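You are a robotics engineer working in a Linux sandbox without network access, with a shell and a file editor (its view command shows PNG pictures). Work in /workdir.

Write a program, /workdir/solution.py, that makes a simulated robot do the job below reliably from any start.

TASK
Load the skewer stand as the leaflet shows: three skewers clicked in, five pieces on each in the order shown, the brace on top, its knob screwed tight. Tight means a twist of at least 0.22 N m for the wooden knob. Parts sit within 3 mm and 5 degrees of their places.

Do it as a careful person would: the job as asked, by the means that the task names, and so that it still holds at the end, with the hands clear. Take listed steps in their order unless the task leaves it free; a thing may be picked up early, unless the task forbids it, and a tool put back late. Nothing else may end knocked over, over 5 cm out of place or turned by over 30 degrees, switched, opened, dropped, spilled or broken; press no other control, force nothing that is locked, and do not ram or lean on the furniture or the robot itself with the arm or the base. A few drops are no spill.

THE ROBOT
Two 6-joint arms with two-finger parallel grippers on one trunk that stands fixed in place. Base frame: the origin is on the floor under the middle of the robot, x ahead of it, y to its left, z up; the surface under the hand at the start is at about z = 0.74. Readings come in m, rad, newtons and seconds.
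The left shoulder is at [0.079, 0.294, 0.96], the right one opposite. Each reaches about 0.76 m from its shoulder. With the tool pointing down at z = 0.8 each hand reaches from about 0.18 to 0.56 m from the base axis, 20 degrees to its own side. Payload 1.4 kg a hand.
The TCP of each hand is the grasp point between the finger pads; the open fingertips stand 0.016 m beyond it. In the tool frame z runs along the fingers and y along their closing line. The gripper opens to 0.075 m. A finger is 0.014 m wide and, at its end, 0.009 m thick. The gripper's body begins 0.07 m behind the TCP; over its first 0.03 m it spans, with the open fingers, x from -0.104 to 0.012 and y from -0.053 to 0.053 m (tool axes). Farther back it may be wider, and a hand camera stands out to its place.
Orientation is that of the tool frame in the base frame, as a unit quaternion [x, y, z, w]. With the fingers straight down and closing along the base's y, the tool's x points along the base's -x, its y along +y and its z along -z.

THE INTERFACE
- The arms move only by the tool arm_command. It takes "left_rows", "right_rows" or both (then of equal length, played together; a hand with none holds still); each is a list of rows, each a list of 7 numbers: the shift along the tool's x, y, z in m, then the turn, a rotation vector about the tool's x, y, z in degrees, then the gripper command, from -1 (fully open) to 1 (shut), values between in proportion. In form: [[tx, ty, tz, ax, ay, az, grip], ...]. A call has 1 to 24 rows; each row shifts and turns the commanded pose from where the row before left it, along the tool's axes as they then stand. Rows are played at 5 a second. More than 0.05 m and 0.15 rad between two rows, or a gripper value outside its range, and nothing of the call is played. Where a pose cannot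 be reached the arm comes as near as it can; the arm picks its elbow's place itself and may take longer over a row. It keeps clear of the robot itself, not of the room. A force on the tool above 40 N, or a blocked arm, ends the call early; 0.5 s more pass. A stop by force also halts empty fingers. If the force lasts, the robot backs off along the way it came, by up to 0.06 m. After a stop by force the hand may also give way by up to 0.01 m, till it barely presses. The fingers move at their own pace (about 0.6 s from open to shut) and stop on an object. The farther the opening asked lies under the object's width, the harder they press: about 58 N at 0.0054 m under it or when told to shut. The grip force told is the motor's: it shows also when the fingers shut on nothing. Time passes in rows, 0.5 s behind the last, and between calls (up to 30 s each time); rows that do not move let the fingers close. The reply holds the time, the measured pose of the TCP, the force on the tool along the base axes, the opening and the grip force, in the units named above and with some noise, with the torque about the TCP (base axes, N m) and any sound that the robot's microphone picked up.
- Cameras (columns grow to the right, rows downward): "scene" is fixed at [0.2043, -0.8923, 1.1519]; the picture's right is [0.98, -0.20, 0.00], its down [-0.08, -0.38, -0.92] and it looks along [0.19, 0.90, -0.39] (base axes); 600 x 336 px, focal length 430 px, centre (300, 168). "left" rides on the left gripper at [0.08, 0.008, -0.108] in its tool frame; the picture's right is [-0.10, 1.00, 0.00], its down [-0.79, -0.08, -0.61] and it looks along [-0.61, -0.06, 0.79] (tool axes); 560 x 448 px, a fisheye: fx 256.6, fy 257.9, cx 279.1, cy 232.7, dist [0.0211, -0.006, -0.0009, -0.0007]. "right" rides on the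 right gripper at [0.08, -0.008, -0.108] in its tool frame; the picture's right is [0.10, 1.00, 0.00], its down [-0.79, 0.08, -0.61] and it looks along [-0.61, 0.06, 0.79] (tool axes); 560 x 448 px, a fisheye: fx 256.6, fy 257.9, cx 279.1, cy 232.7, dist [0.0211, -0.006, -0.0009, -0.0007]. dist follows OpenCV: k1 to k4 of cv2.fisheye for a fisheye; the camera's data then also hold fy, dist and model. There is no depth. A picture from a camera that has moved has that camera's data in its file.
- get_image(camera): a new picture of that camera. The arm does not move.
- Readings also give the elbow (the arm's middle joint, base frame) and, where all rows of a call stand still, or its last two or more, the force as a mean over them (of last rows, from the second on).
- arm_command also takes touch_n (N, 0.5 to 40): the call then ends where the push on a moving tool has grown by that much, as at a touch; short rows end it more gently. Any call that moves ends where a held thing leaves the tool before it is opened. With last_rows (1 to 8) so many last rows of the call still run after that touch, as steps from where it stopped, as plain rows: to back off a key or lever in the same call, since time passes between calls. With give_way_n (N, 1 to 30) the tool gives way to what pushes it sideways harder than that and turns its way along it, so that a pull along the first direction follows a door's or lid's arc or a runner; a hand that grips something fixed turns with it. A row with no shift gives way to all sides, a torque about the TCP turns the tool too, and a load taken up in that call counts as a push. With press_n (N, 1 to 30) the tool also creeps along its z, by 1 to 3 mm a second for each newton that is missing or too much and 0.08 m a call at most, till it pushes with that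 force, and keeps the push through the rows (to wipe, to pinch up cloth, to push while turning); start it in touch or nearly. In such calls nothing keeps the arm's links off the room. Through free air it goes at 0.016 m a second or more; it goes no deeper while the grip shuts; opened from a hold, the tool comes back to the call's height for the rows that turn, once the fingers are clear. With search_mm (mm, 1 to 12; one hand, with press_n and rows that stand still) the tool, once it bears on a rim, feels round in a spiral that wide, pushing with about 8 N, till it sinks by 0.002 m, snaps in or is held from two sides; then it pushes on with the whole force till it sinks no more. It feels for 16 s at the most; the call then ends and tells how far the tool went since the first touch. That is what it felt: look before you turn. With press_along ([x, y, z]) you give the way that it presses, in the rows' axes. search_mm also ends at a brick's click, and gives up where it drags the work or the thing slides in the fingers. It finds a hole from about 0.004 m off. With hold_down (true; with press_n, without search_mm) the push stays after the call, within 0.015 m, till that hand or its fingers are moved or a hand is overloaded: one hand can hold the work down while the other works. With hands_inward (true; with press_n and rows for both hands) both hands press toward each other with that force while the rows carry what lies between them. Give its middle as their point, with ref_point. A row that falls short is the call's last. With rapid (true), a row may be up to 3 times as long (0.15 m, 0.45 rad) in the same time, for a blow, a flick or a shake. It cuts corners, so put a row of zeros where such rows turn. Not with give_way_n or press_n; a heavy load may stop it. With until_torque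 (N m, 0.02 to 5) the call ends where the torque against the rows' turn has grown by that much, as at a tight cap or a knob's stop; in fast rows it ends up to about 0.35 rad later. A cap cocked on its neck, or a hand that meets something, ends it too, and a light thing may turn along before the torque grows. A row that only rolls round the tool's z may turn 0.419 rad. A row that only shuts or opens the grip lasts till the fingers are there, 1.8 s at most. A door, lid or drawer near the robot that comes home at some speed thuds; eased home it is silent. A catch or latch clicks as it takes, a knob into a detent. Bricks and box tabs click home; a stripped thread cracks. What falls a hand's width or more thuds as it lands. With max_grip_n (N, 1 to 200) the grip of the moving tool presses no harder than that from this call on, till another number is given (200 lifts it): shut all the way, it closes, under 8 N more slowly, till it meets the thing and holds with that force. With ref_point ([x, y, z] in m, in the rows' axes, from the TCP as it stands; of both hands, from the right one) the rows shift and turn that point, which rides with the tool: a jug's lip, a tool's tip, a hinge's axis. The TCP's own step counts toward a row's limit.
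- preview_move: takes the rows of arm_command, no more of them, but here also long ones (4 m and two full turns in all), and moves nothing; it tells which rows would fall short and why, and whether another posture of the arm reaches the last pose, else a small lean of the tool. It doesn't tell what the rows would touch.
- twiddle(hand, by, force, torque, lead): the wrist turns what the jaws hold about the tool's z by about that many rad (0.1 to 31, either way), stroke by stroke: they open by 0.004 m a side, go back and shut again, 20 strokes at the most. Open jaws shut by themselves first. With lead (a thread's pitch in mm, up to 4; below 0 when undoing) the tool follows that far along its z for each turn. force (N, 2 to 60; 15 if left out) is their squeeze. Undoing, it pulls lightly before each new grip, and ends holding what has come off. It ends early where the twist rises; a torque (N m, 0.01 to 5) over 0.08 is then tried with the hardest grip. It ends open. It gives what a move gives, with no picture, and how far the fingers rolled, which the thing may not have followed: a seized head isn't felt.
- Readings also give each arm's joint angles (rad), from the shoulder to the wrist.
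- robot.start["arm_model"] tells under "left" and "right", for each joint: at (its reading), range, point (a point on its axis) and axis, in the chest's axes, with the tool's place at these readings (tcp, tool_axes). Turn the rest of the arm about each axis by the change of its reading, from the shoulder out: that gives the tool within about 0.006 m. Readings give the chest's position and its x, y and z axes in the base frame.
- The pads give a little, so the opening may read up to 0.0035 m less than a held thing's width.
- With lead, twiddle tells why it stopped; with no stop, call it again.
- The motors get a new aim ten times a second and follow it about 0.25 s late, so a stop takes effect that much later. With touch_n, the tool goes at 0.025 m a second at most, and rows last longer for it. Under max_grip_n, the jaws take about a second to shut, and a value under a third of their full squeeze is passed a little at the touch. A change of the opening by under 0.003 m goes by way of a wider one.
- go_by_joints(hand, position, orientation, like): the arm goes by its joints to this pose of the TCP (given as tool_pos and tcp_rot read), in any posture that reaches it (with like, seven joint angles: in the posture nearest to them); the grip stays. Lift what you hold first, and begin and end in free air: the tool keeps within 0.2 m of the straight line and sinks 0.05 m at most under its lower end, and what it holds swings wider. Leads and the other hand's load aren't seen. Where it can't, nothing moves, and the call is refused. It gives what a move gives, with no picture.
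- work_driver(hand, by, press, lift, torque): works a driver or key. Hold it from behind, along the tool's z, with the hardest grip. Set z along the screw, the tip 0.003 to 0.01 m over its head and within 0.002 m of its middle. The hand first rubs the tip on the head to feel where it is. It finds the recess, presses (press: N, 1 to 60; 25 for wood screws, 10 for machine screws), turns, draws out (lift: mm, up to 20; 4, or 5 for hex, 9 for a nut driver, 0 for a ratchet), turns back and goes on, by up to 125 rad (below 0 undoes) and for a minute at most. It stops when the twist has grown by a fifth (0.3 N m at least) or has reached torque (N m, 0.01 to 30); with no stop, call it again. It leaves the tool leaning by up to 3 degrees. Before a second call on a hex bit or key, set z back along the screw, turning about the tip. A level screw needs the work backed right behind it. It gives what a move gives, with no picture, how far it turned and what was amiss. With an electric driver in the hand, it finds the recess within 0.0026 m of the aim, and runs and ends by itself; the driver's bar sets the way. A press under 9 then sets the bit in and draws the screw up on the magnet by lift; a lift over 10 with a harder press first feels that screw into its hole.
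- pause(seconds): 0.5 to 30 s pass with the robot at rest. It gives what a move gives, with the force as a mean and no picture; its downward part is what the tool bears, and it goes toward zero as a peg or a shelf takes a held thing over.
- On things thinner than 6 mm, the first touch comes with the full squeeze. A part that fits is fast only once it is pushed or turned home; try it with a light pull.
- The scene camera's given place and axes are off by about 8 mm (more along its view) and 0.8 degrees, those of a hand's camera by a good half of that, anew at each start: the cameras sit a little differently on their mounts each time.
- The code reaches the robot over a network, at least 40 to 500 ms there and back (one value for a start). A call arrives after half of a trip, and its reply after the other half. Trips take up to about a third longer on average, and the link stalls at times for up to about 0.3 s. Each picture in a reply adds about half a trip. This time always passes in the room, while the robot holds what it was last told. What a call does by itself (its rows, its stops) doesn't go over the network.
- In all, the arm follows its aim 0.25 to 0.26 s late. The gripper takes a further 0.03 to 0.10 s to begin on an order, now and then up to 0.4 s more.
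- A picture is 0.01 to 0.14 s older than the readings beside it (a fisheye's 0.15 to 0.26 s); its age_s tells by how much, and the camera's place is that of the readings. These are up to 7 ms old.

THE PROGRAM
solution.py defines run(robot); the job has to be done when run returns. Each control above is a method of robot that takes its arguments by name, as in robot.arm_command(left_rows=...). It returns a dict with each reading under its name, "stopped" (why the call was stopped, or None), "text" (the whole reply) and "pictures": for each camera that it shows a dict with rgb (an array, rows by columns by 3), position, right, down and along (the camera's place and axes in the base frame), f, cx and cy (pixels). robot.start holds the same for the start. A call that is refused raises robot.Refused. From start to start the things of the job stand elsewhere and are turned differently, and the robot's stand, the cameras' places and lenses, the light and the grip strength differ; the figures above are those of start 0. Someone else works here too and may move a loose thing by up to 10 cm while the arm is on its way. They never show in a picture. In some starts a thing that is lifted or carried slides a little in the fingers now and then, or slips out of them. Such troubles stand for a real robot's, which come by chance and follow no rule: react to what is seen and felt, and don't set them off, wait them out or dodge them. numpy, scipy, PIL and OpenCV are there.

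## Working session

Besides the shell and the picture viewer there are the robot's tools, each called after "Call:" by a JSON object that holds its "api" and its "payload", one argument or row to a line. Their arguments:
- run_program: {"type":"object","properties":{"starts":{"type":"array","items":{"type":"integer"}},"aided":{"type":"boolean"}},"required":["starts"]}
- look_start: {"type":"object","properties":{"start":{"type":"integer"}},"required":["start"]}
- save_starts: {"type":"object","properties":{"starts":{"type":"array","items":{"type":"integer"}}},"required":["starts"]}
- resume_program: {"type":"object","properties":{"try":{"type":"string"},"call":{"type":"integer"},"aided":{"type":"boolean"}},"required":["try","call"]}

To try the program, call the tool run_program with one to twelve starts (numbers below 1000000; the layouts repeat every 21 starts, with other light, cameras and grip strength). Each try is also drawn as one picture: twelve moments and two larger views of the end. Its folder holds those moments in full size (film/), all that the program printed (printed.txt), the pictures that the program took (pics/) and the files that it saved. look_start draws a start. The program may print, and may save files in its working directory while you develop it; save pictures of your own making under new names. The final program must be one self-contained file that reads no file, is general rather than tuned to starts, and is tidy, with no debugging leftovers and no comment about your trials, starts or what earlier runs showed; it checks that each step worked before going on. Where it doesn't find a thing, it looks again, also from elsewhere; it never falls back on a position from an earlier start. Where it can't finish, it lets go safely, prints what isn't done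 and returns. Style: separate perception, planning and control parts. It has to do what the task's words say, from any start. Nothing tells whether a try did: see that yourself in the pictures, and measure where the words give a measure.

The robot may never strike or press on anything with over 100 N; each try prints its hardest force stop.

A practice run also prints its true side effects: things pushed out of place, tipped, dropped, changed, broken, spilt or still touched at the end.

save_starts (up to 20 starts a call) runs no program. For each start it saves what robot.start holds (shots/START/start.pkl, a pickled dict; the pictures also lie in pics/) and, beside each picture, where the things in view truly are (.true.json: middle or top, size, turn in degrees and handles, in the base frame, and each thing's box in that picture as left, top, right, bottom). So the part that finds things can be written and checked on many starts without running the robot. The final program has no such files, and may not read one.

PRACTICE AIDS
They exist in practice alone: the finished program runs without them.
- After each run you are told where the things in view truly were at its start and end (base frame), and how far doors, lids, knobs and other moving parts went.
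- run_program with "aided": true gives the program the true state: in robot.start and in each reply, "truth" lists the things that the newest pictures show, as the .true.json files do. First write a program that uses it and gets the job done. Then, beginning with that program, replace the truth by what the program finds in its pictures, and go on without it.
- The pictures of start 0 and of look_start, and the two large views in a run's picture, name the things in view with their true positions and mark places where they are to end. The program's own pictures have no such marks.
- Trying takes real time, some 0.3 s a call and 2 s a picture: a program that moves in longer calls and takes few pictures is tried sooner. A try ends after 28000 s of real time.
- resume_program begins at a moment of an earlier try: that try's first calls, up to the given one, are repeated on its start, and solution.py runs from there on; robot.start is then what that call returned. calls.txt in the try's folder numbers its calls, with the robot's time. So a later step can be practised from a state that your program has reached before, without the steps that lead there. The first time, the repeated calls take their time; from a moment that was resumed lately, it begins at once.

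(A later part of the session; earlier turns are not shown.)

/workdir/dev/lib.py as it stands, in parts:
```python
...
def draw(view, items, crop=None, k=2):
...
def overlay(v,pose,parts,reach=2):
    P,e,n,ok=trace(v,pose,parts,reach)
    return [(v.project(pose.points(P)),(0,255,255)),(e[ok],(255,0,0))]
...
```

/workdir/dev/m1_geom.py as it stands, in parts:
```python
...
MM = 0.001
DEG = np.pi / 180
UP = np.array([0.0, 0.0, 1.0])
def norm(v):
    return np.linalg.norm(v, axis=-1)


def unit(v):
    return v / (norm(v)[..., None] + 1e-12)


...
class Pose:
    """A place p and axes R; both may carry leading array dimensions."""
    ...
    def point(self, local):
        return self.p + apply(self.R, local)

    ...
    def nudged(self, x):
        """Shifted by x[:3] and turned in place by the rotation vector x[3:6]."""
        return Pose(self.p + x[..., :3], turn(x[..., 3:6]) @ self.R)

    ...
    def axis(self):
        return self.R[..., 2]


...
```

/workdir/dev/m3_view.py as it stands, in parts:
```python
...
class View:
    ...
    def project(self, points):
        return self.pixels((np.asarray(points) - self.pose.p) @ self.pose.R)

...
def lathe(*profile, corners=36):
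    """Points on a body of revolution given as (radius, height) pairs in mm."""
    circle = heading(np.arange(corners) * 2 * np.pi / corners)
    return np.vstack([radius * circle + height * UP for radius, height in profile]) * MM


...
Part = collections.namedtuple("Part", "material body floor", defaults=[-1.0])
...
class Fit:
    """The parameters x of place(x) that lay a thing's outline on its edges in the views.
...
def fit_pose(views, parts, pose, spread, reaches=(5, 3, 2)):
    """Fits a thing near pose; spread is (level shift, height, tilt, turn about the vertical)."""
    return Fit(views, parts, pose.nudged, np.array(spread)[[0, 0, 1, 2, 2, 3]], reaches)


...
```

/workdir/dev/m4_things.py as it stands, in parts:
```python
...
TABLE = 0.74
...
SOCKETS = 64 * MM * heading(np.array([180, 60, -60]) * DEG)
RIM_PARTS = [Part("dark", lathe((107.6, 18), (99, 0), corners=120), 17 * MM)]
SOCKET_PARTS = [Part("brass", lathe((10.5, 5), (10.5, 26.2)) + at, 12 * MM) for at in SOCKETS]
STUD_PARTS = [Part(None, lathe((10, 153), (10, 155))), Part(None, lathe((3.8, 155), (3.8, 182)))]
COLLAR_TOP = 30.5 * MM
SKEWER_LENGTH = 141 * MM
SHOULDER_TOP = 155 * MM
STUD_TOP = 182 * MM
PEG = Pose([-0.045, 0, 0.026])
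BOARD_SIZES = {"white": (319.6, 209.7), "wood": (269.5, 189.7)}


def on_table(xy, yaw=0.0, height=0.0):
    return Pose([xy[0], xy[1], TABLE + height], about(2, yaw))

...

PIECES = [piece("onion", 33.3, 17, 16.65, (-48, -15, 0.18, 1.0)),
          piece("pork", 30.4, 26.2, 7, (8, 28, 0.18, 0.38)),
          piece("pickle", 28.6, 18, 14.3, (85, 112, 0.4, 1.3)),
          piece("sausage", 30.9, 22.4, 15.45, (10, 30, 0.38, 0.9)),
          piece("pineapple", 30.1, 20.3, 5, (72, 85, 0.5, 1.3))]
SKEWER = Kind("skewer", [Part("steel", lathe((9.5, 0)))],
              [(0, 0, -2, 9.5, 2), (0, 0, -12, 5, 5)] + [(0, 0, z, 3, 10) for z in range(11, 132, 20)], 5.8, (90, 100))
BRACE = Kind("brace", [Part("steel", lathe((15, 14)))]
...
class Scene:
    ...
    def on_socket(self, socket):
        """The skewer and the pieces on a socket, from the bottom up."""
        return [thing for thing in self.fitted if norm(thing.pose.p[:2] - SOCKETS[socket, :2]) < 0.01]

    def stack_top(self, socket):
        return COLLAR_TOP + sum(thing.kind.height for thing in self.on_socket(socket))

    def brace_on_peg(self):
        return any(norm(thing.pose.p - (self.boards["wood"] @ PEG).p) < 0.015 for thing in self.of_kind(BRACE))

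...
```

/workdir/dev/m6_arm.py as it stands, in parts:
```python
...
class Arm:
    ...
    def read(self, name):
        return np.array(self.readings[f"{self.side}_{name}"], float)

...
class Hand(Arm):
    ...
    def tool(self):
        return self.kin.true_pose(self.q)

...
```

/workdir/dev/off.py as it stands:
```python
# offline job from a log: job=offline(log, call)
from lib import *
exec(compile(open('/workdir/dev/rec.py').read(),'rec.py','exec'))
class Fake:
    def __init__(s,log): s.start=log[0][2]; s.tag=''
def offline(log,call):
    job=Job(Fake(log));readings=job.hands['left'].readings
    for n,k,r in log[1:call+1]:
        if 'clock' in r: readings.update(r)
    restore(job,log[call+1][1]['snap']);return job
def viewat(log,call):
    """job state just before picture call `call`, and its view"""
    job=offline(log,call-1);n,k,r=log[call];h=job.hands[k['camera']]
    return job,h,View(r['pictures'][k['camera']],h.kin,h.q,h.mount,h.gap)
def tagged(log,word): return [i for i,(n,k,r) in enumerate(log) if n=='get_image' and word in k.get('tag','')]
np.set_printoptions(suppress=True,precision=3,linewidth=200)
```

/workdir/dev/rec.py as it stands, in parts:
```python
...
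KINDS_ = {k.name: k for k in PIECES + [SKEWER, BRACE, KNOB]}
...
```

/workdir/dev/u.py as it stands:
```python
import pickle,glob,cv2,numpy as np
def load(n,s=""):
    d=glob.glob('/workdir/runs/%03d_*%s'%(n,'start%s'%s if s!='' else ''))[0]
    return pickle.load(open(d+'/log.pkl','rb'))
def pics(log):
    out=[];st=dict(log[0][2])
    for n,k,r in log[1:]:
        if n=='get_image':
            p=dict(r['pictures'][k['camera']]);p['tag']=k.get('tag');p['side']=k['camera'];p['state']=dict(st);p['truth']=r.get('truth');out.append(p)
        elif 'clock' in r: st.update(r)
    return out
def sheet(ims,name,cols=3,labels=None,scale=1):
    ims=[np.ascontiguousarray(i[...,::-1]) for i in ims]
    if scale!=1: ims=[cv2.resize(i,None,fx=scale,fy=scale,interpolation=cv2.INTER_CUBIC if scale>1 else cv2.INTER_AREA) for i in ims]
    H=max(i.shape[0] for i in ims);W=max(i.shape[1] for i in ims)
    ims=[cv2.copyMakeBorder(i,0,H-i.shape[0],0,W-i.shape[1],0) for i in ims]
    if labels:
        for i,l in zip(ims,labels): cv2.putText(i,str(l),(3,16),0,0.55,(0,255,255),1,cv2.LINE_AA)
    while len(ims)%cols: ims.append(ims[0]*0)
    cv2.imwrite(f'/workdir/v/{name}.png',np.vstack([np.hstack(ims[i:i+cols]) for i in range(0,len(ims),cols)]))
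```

View /workdir/v/a.png

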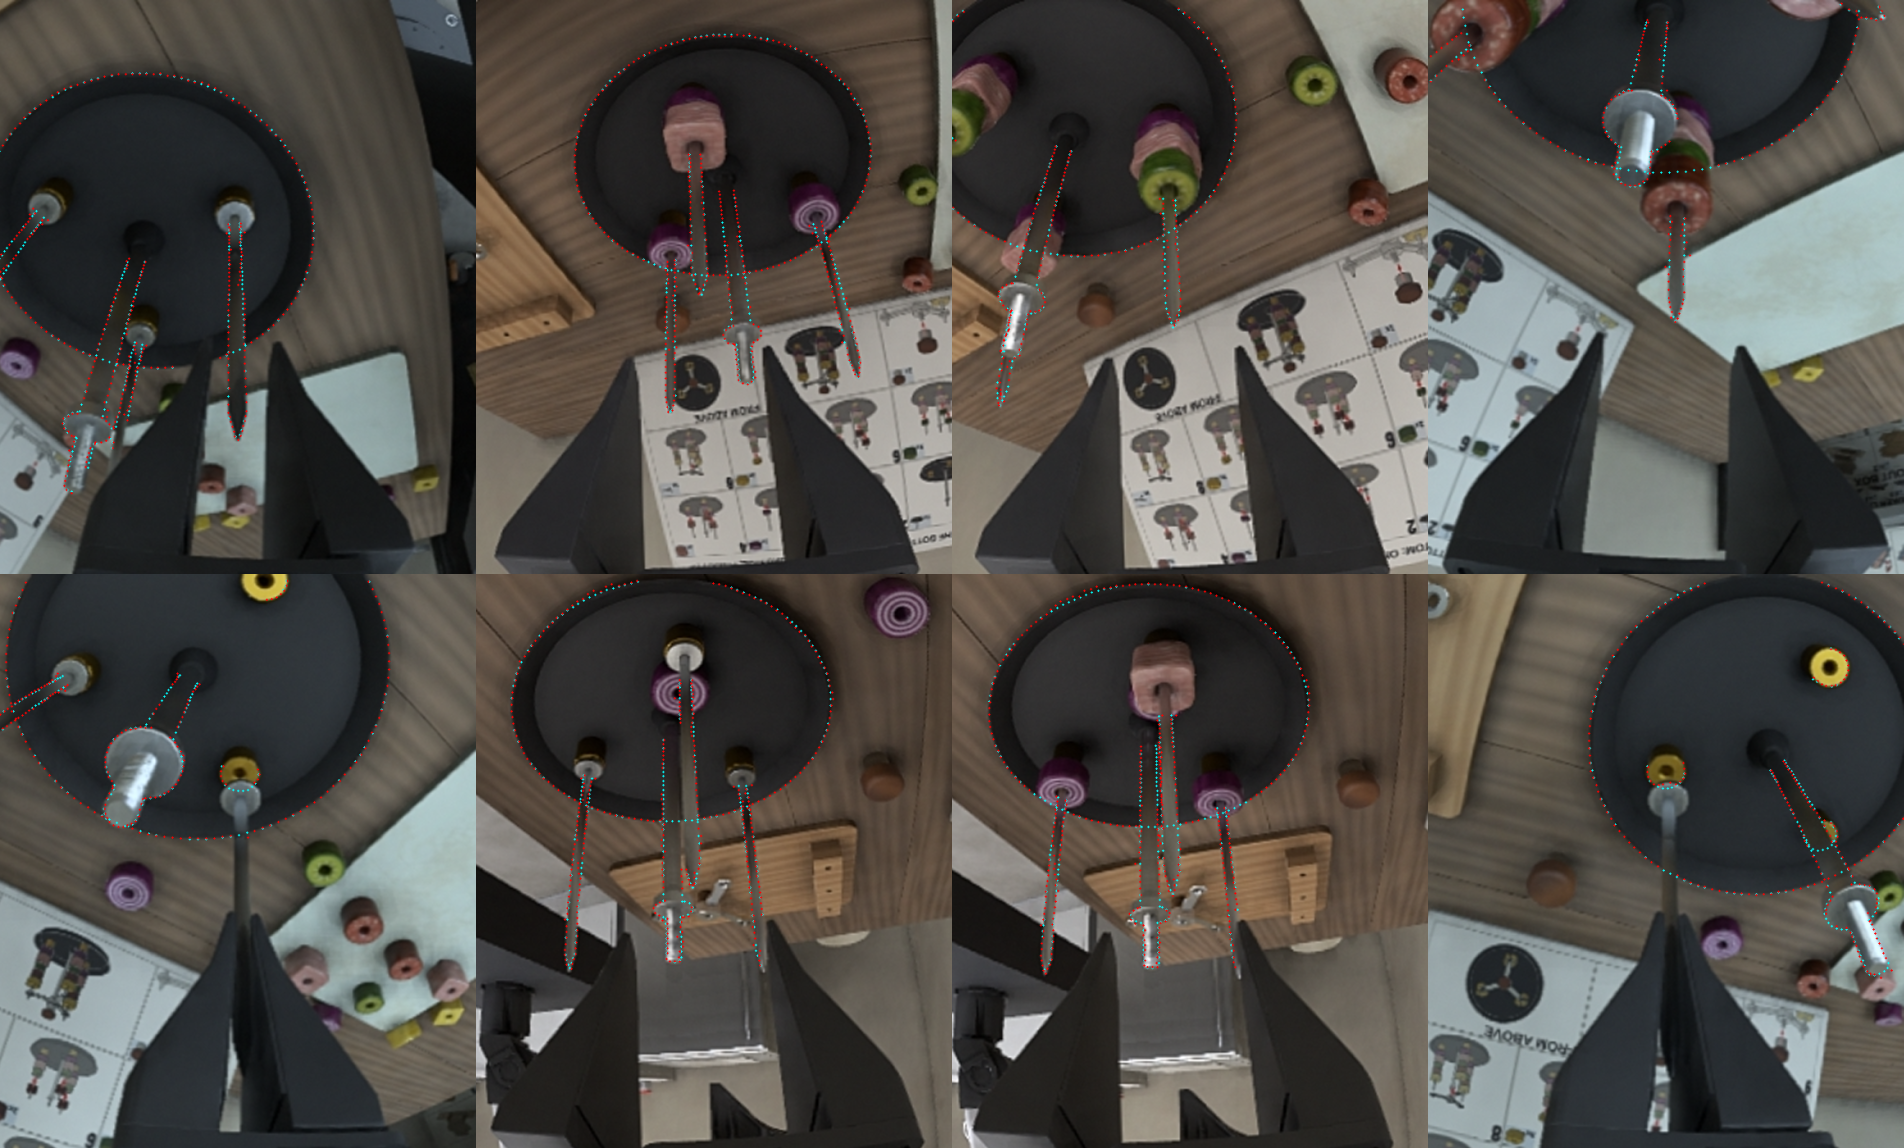

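```bash
cd /workdir/dev; python - <<'EOF'
from u import *
log=load(12,7)
for n,k,r in log[-3:]:
    for t in r.get('truth',[]):
        if 'steel' in t['name']: print(t)
s=open('m4_things.py').read()
i=s.index('RIM_PARTS =');j=s.index('PEG =')
s=s[:i]+'''COLLAR_TOP = 30.5 * MM
SKEWER_LENGTH = 147 * MM
SHOULDER_TOP = 155.5 * MM
STUD_TOP = 182 * MM
RIM_PARTS = [Part("dark", lathe((107.8, 18.4), (99, 0), corners=120), 17.4 * MM)]
SOCKET_PARTS = [Part("brass", lathe((10.8, 5), (10.8, 26.4)) + at, 12 * MM) for at in SOCKETS]
POST_PARTS = [Part(None, lathe((4.9, 20), (4.9, 154.5)), 30 * MM), Part(None, lathe((10.1, 154.5), (10.1, 155.4))),
              Part(None, lathe((3.65, 155.4), (3.65, 181.9)))]
SHAFT = lathe((2.95, 0), (2.95, 136.6), (0.4, 146.8), corners=16)
'''+s[j:]
s=s.replace('''    def brace_on_peg(self):''','''    def stand_parts(self):
        """The outline of the stand as it now is."""
        parts = RIM_PARTS + POST_PARTS
        for socket, at in enumerate(SOCKETS):
            shaft = Part(None, SHAFT + at + COLLAR_TOP * UP, self.stack_top(socket) + 4 * MM)
            parts = parts + [shaft if self.on_socket(socket) else SOCKET_PARTS[socket]]
        return parts

    def brace_on_peg(self):''')
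s=s.replace('"onion", 33.3, 17, 16.65','"onion", 35, 18, 17.5').replace('"pork", 30.4, 26.2, 7','"pork", 30.4, 27, 7').replace('"pickle", 28.6, 18, 14.3','"pickle", 29, 19, 14.5').replace('"sausage", 30.9, 22.4, 15.45','"sausage", 31, 23, 15.5').replace('"pineapple", 30.1, 20.3, 5','"pineapple", 30.1, 20, 5')
s=s.replace("range(11, 132, 20)], 5.8","range(17, 138, 20)], 5.8")
open('m4_things.py','w').write(s)
EOF
cat > t19.py <<'EOF'
# in-hand pieces against the truth
from dims import *
import pickle
log=load(12,0);items={}
for c in tagged(log,'over'):
    job,h,v=viewat(log,c);S=job.scene;kind=h.load.kind
    if kind not in PIECES: continue
    T=log[c][2]['truth'];got=min((t for t in T if kind.name in t['name']),key=lambda t:norm(np.array(t['centre'])-h.tool.p))
    if norm(np.array(got['centre'])-h.tool.p)>0.04: continue
    st=np.array([t['centre'] for t in T if 'stand' in t['name']][0])*[1,1,0]+[0,0,TABLE]
    f=fit_pose([v],S.stand_parts(),S.stand,(4*MM,3*MM,0.5*DEG,1*DEG),(6,3,2,2))
    true=f.pose.point(np.array(got['centre'])-st)
    held=v.tool@h.load.taken
    d=v.tool.R.T@(true-held.p);ray=unit(v.tool.R.T@(true-v.pose.p))
    out=[]
    for sp in (1.5,5):
        g=Fit([v],kind.parts,lambda x:held.nudged(np.r_[v.tool.R@x[:3],v.tool.R@x[3:]]),[sp*MM,3*MM,sp*MM,3*DEG,3*DEG,3*DEG],(8,4,2,2));e=v.tool.R.T@(g.pose.p-true)
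        out+=['along %.1f y %.1f up %.1f ag %.2f |'%(e@ray/MM,e[1]/MM,e@np.cross(ray,[0,1,0])/MM,g.agreement)]
    print(c,kind.name[:6].ljust(6),h.side[0],'tilt %2d'%(np.arccos(-h.tool.axis[2])/DEG),'st ag %.2f'%f.agreement,(f.doubt[:3]/MM).round(1),'taken err along %.1f'%(-d@ray/MM),*out,'gap %.1f'%(h.gap/MM),got['tilt'])
    items.setdefault(kind.name,[]).append(dict(view=v,pose=Pose(true,g.pose.R),spread=[0.4*MM]*3+[2*DEG]*3))
ims=[]
for k,its in items.items():
    kind=KINDS_[k]
    for it in its[::3][:3]:
        v=it['view'];ims.append(draw(v,overlay(v,it['pose'],kind.parts),(*v.project(it['pose'].p),50),k=4))
sheet(ims,'a',5,scale=0.95)
EOF
time python t19.py
```

```text
Traceback (most recent call last):
  File "/workdir/dev/t19.py", line 6, in <module>
    job,h,v=viewat(log,c);S=job.scene;kind=h.load.kind
                                           ^^^^^^^^^^^
AttributeError: 'NoneType' object has no attribute 'kind'

real	0m1.167s
user	0m1.079s
sys	0m0.260s
```

View /workdir/v/a.png

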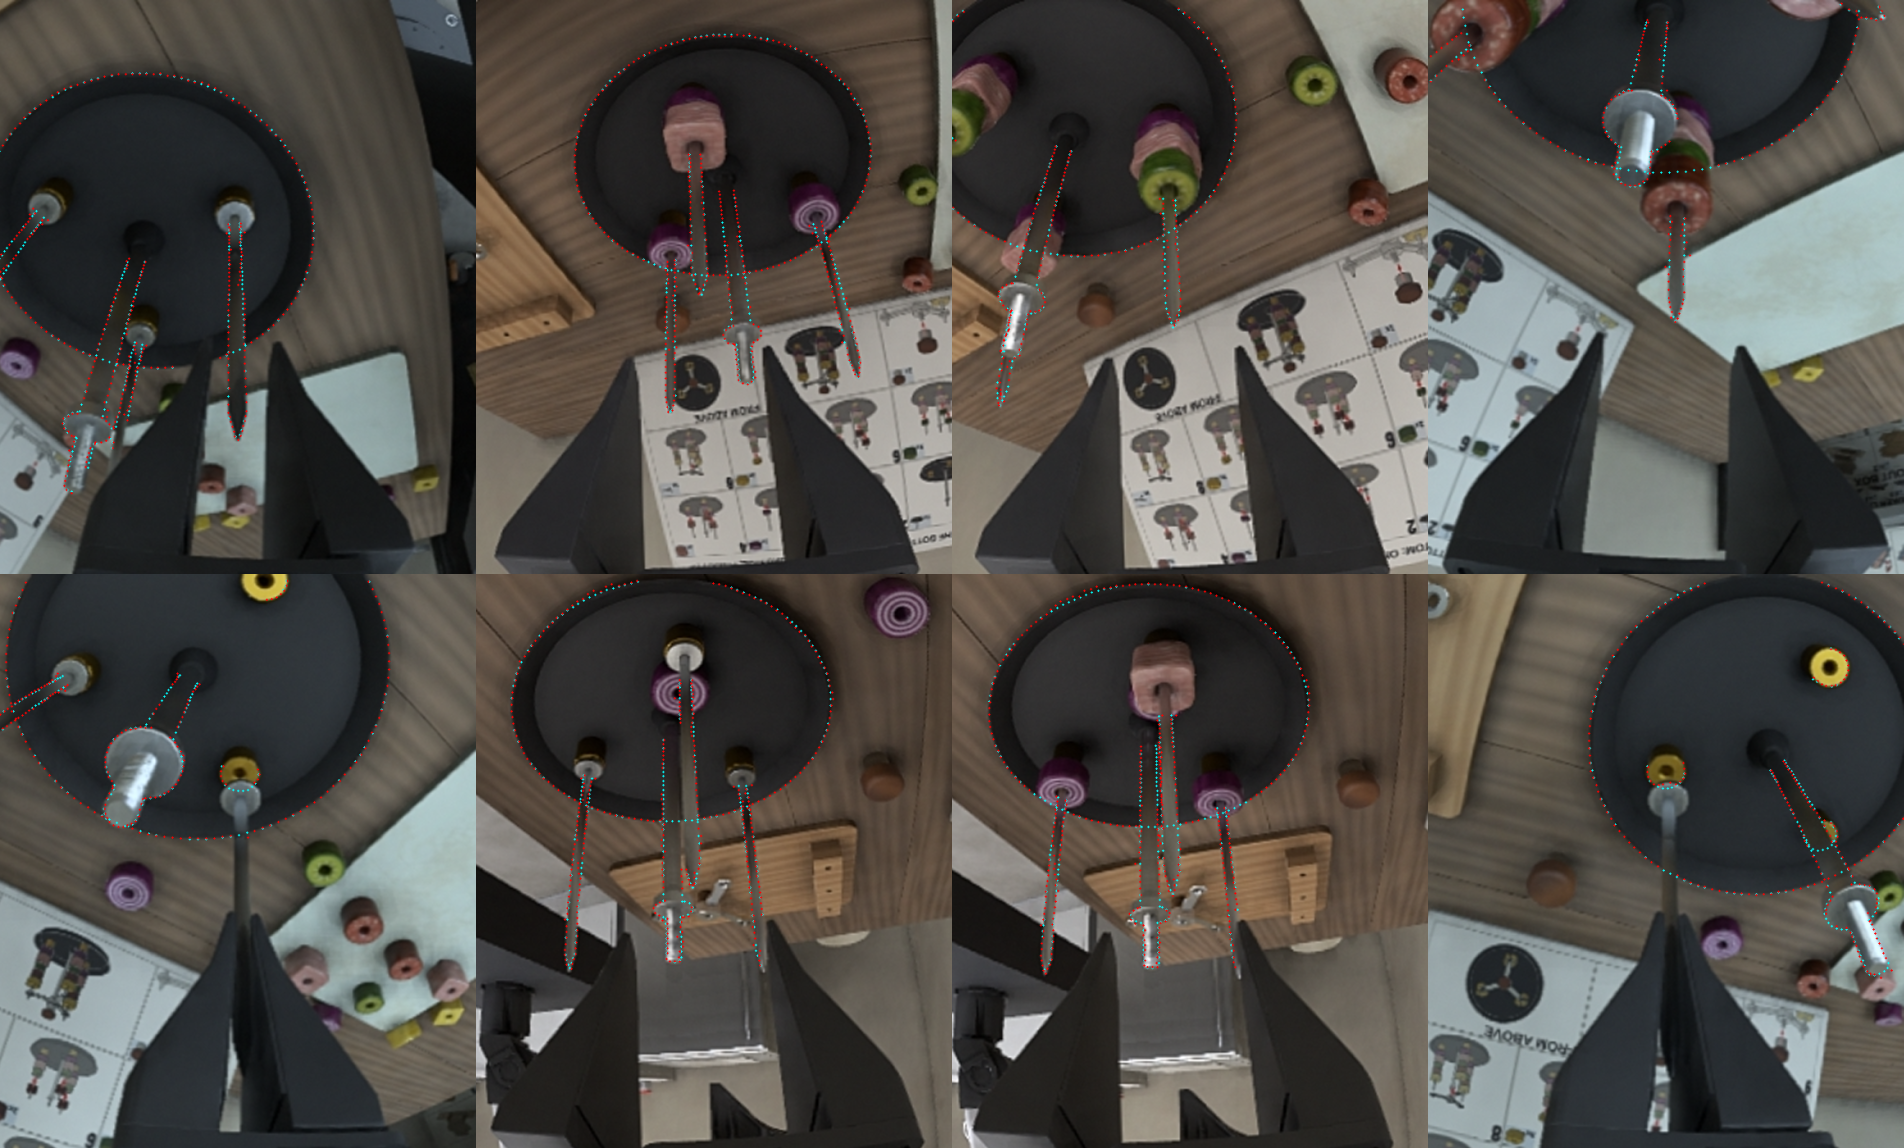

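```bash
cd /workdir/dev; sed -i "s/word in k.get('tag','')/k.get('tag','').startswith(word)/" off.py; time python t19.py
```

```text
88 onion  r tilt 18 st ag 0.71 [0.1 0.1 0.2] taken err along -7.2 along -4.0 y -0.4 up -0.3 ag 0.78 | along 1.8 y -0.5 up -0.6 ag 0.81 | gap 34.5 0
91 onion  r tilt 17 st ag 0.73 [0.1 0.1 0.2] taken err along -6.8 along -3.7 y -0.5 up -0.2 ag 0.76 | along 0.9 y -0.3 up -0.4 ag 0.78 | gap 34.5 1
94 onion  r tilt 16 st ag 0.72 [0.1 0.1 0.2] taken err along -7.8 along -3.9 y -0.7 up -0.3 ag 0.76 | along 0.4 y -0.3 up -0.5 ag 0.81 | gap 34.5 2
112 onion  l tilt 31 st ag 0.72 [0.1 0.2 0.2] taken err along -4.0 along -2.9 y 1.0 up 0.3 ag 0.62 | along -0.1 y 0.6 up -0.1 ag 0.64 | gap 34.7 5
115 onion  l tilt 31 st ag 0.73 [0.1 0.2 0.2] taken err along -4.6 along -3.3 y 1.3 up -0.2 ag 0.59 | along -0.3 y 0.8 up -0.5 ag 0.63 | gap 34.7 5
130 onion  l tilt 25 st ag 0.74 [0.2 0.1 0.2] taken err along -6.1 along -3.5 y 0.3 up 0.3 ag 0.72 | along -0.0 y -0.0 up 0.1 ag 0.82 | gap 34.3 1
133 onion  l tilt 24 st ag 0.73 [0.2 0.1 0.2] taken err along -5.8 along -3.4 y -0.0 up 1.4 ag 0.81 | along 0.4 y -0.3 up 1.3 ag 0.80 | gap 34.3 2
148 pork   l tilt 25 st ag 0.71 [0.2 0.1 0.2] taken err along -2.5 along -1.0 y 0.1 up 0.4 ag 0.81 | along 0.3 y 0.0 up 0.3 ag 0.84 | gap 29.8 1
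151 pork   l tilt 25 st ag 0.67 [0.2 0.1 0.2] taken err along -2.4 along -0.0 y -0.4 up -0.2 ag 0.85 | along 0.9 y -0.5 up -0.3 ag 0.83 | gap 29.8 0
166 pork   l tilt 31 st ag 0.66 [0.1 0.2 0.2] taken err along -2.6 along -2.8 y 0.1 up 0.4 ag 0.71 | along -3.0 y 0.1 up 0.4 ag 0.73 | gap 29.9 1
169 pork   l tilt 32 st ag 0.67 [0.1 0.2 0.2] taken err along -3.1 along -4.1 y 0.6 up 0.7 ag 0.78 | along -4.4 y 0.6 up 0.7 ag 0.78 | gap 29.9 0
172 pork   l tilt 31 st ag 0.67 [0.1 0.2 0.2] taken err along -2.4 along -2.7 y 0.7 up 0.8 ag 0.67 | along -2.7 y 0.8 up 0.7 ag 0.69 | gap 29.9 1
188 pork   r tilt 38 st ag 0.67 [0.1 0.2 0.2] taken err along -5.4 along -1.4 y -0.6 up -0.5 ag 0.69 | along 1.7 y -0.1 up -0.6 ag 0.75 | gap 29.8 2
191 pork   r tilt 37 st ag 0.68 [0.1 0.2 0.2] taken err along -6.2 along -2.5 y -0.2 up -0.3 ag 0.74 | along -1.0 y 0.1 up -0.3 ag 0.67 | gap 29.8 2
194 pork   r tilt 37 st ag 0.67 [0.1 0.2 0.2] taken err along -5.4 along -1.6 y -0.3 up -0.1 ag 0.74 | along 0.7 y -0.1 up -0.2 ag 0.70 | gap 29.8 2
211 pickle l tilt 18 st ag 0.74 [0.1 0.2 0.2] taken err along -6.4 along -4.7 y 1.0 up 0.1 ag 0.89 | along -2.7 y 0.8 up 0.0 ag 0.94 | gap 28.4 2
214 pickle l tilt 18 st ag 0.75 [0.1 0.1 0.2] taken err along -6.4 along -4.8 y 0.9 up 0.4 ag 0.91 | along -3.2 y 0.7 up 0.3 ag 0.92 | gap 28.4 0
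229 pickle l tilt 25 st ag 0.79 [0.1 0.1 0.2] taken err along -6.1 along -4.5 y -0.4 up 0.9 ag 0.75 | along -3.2 y -0.4 up 1.0 ag 0.73 | gap 28.4 0
232 pickle l tilt 23 st ag 0.81 [0.1 0.1 0.2] taken err along -5.9 along -3.4 y -0.6 up 0.5 ag 0.78 | along -0.9 y -0.9 up 0.5 ag 0.80 | gap 28.4 1
248 pickle r tilt 18 st ag 0.79 [0.1 0.1 0.2] taken err along -2.7 along -1.3 y -0.1 up 0.2 ag 0.86 | along -0.4 y 0.0 up 0.2 ag 0.87 | gap 28.8 1
251 pickle r tilt 17 st ag 0.80 [0.1 0.1 0.2] taken err along -3.8 along -2.5 y -0.3 up -0.3 ag 0.85 | along -1.6 y -0.2 up -0.4 ag 0.86 | gap 28.8 2
254 pickle r tilt 18 st ag 0.80 [0.1 0.1 0.2] taken err along -3.1 along -1.7 y 0.3 up -0.2 ag 0.87 | along -0.9 y 0.4 up -0.3 ag 0.88 | gap 28.8 2
269 sausag r tilt  9 st ag 0.79 [0.1 0.1 0.2] taken err along -1.7 along -3.0 y -0.0 up -0.1 ag 0.53 | along -3.5 y 0.1 up 0.0 ag 0.57 | gap 30.5 1
272 sausag r tilt  9 st ag 0.79 [0.1 0.1 0.2] taken err along -2.0 along -3.4 y -1.0 up 0.4 ag 0.56 | along -3.9 y -1.0 up 0.3 ag 0.58 | gap 30.5 1
288 sausag l tilt 19 st ag 0.75 [0.1 0.1 0.2] taken err along -6.8 along -4.3 y 0.4 up -0.2 ag 0.80 | along -3.6 y 0.3 up -0.2 ag 0.79 | gap 30.6 0
291 sausag l tilt 17 st ag 0.71 [0.1 0.1 0.2] taken err along -4.8 along -2.7 y 0.4 up 0.5 ag 0.71 | along -1.6 y 0.2 up 0.5 ag 0.74 | gap 30.6 2
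294 sausag l tilt 18 st ag 0.71 [0.1 0.1 0.2] taken err along -5.6 along -3.6 y 1.0 up 0.4 ag 0.72 | along -2.5 y 0.8 up 0.4 ag 0.74 | gap 30.6 2
311 sausag r tilt 23 st ag 0.70 [0.2 0.2 0.2] taken err along -2.8 along -0.5 y -1.4 up -0.8 ag 0.53 | along 11.0 y 1.0 up -1.3 ag 0.60 | gap 30.3 2
314 sausag r tilt 23 st ag 0.69 [0.1 0.1 0.2] taken err along -3.6 along -1.4 y -1.3 up -0.7 ag 0.49 | along 10.5 y 1.3 up -1.3 ag 0.55 | gap 30.3 2
317 sausag r tilt 24 st ag 0.71 [0.2 0.2 0.2] taken err along -3.4 along -1.4 y -1.9 up -0.4 ag 0.49 | along 10.2 y 0.9 up -0.8 ag 0.54 | gap 30.3 1
real	0m8.367s
user	0m8.081s
sys	0m0.608s
```

View /workdir/v/a.png

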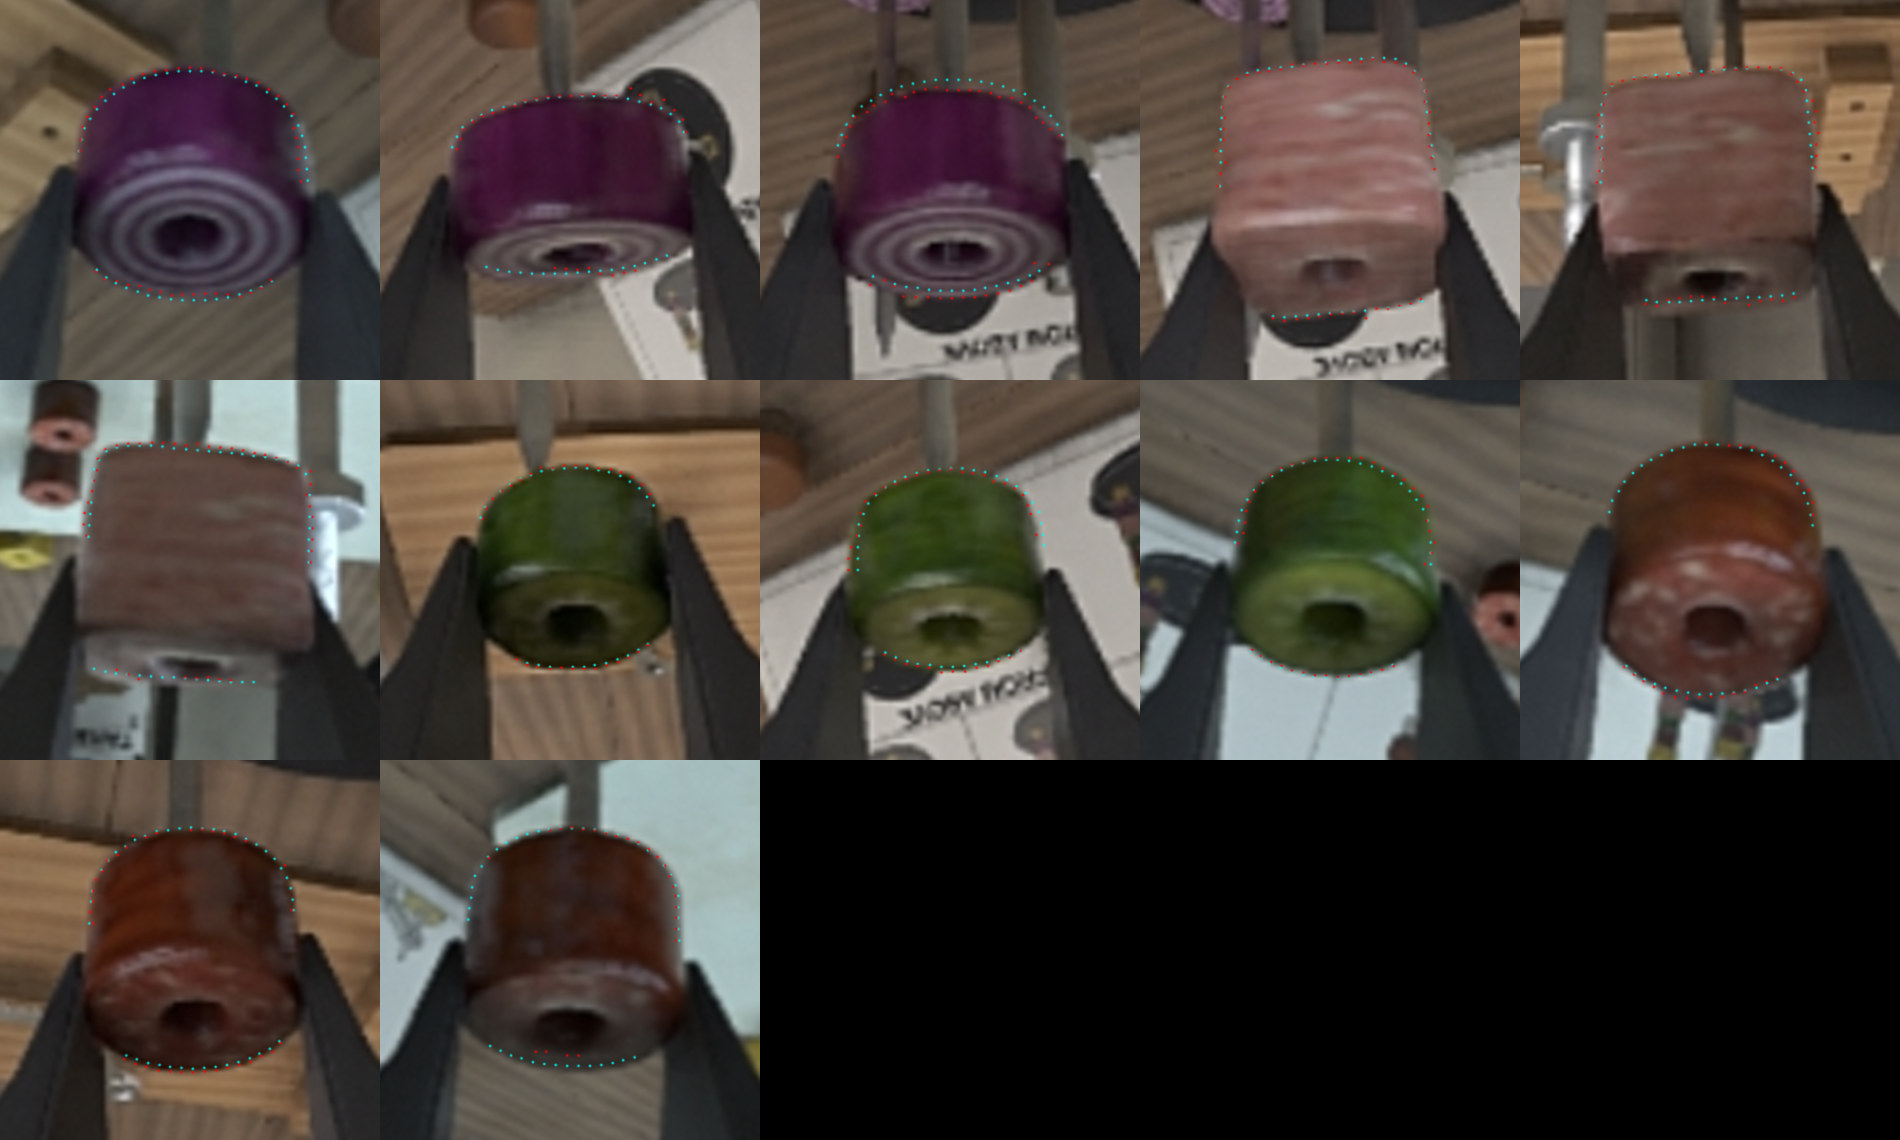

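```bash
cd /workdir/dev; ls -la; wc -l m*.py
```

```text
total 240
drwxr-xr-x 3 agent agent  4096 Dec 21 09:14 .
drwxr-xr-x 9 agent agent  4096 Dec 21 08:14 ..
-rw-r--r-- 1 agent agent  2663 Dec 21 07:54 base.py
-rwxr-xr-x 1 agent agent   276 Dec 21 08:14 build.sh
-rw-r--r-- 1 agent agent  1445 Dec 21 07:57 cam.py
-rw-r--r-- 1 agent agent  1722 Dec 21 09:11 dims.py
-rw-r--r-- 1 agent agent   722 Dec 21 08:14 e4.py
-rw-r--r-- 1 agent agent   943 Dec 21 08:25 e5.py
-rw-r--r-- 1 agent agent  1924 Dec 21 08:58 e6.py
-rw-r--r-- 1 agent agent  4989 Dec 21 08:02 edge.py
-rw-r--r-- 1 agent agent  1011 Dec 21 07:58 hs.py
-rw-r--r-- 1 agent agent  2107 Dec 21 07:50 kin.py
-rw-r--r-- 1 agent agent  1643 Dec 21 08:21 lib.py
-rw-r--r-- 1 agent agent   141 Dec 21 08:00 lib0.py
-rw-r--r-- 1 agent agent  4017 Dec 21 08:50 m1_geom.py
-rw-r--r-- 1 agent agent  5038 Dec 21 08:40 m2_kin.py
-rw-r--r-- 1 agent agent 13429 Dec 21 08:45 m3_view.py
-rw-r--r-- 1 agent agent 19320 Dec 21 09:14 m4_things.py
-rw-r--r-- 1 agent agent 11233 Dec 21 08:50 m5_plan.py
-rw-r--r-- 1 agent agent  6034 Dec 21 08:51 m6_arm.py
-rw-r--r-- 1 agent agent  6401 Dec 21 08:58 m7_job.py
-rw-r--r-- 1 agent agent   819 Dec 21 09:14 off.py
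drwxr-xr-x 2 agent agent  4096 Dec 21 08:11 old
-rw-r--r-- 1 agent agent  1722 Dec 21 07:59 pose5.pkl
-rw-r--r-- 1 agent agent  1722 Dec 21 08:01 pose5b.pkl
-rw-r--r-- 1 agent agent  2913 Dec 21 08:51 rec.py
-rw-r--r-- 1 agent agent   489 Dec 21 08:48 sh.py
-rw-r--r-- 1 agent agent   959 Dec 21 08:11 t1.py
-rw-r--r-- 1 agent agent   763 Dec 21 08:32 t10.py
-rw-r--r-- 1 agent agent   923 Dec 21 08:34 t11.py
-rw-r--r-- 1 agent agent   260 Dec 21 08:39 t12.py
-rw-r--r-- 1 agent agent   114 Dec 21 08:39 t13.py
-rw-r--r-- 1 agent agent  1613 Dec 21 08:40 t14.py
-rw-r--r-- 1 agent agent   799 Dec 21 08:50 t15.py
-rw-r--r-- 1 agent agent   710 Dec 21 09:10 t16.py
-rw-r--r-- 1 agent agent   804 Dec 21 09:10 t17.py
-rw-r--r-- 1 agent agent  1577 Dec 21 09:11 t18.py
-rw-r--r-- 1 agent agent  1566 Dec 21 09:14 t19.py
-rw-r--r-- 1 agent agent   837 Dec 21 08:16 t2.py
-rw-r--r-- 1 agent agent   462 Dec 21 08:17 t3.py
-rw-r--r-- 1 agent agent  1020 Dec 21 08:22 t4.py
-rw-r--r-- 1 agent agent  1001 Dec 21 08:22 t5.py
-rw-r--r-- 1 agent agent   637 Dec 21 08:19 t6.py
-rw-r--r-- 1 agent agent  2453 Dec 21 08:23 t7.py
-rw-r--r-- 1 agent agent   850 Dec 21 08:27 t8.py
-rw-r--r-- 1 agent agent   835 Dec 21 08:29 t9.py
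-rw-r--r-- 1 agent agent  1136 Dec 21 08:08 u.py
  139 m1_geom.py
   93 m2_kin.py
  258 m3_view.py
  386 m4_things.py
  218 m5_plan.py
  124 m6_arm.py
  127 m7_job.py
 1345 total
```

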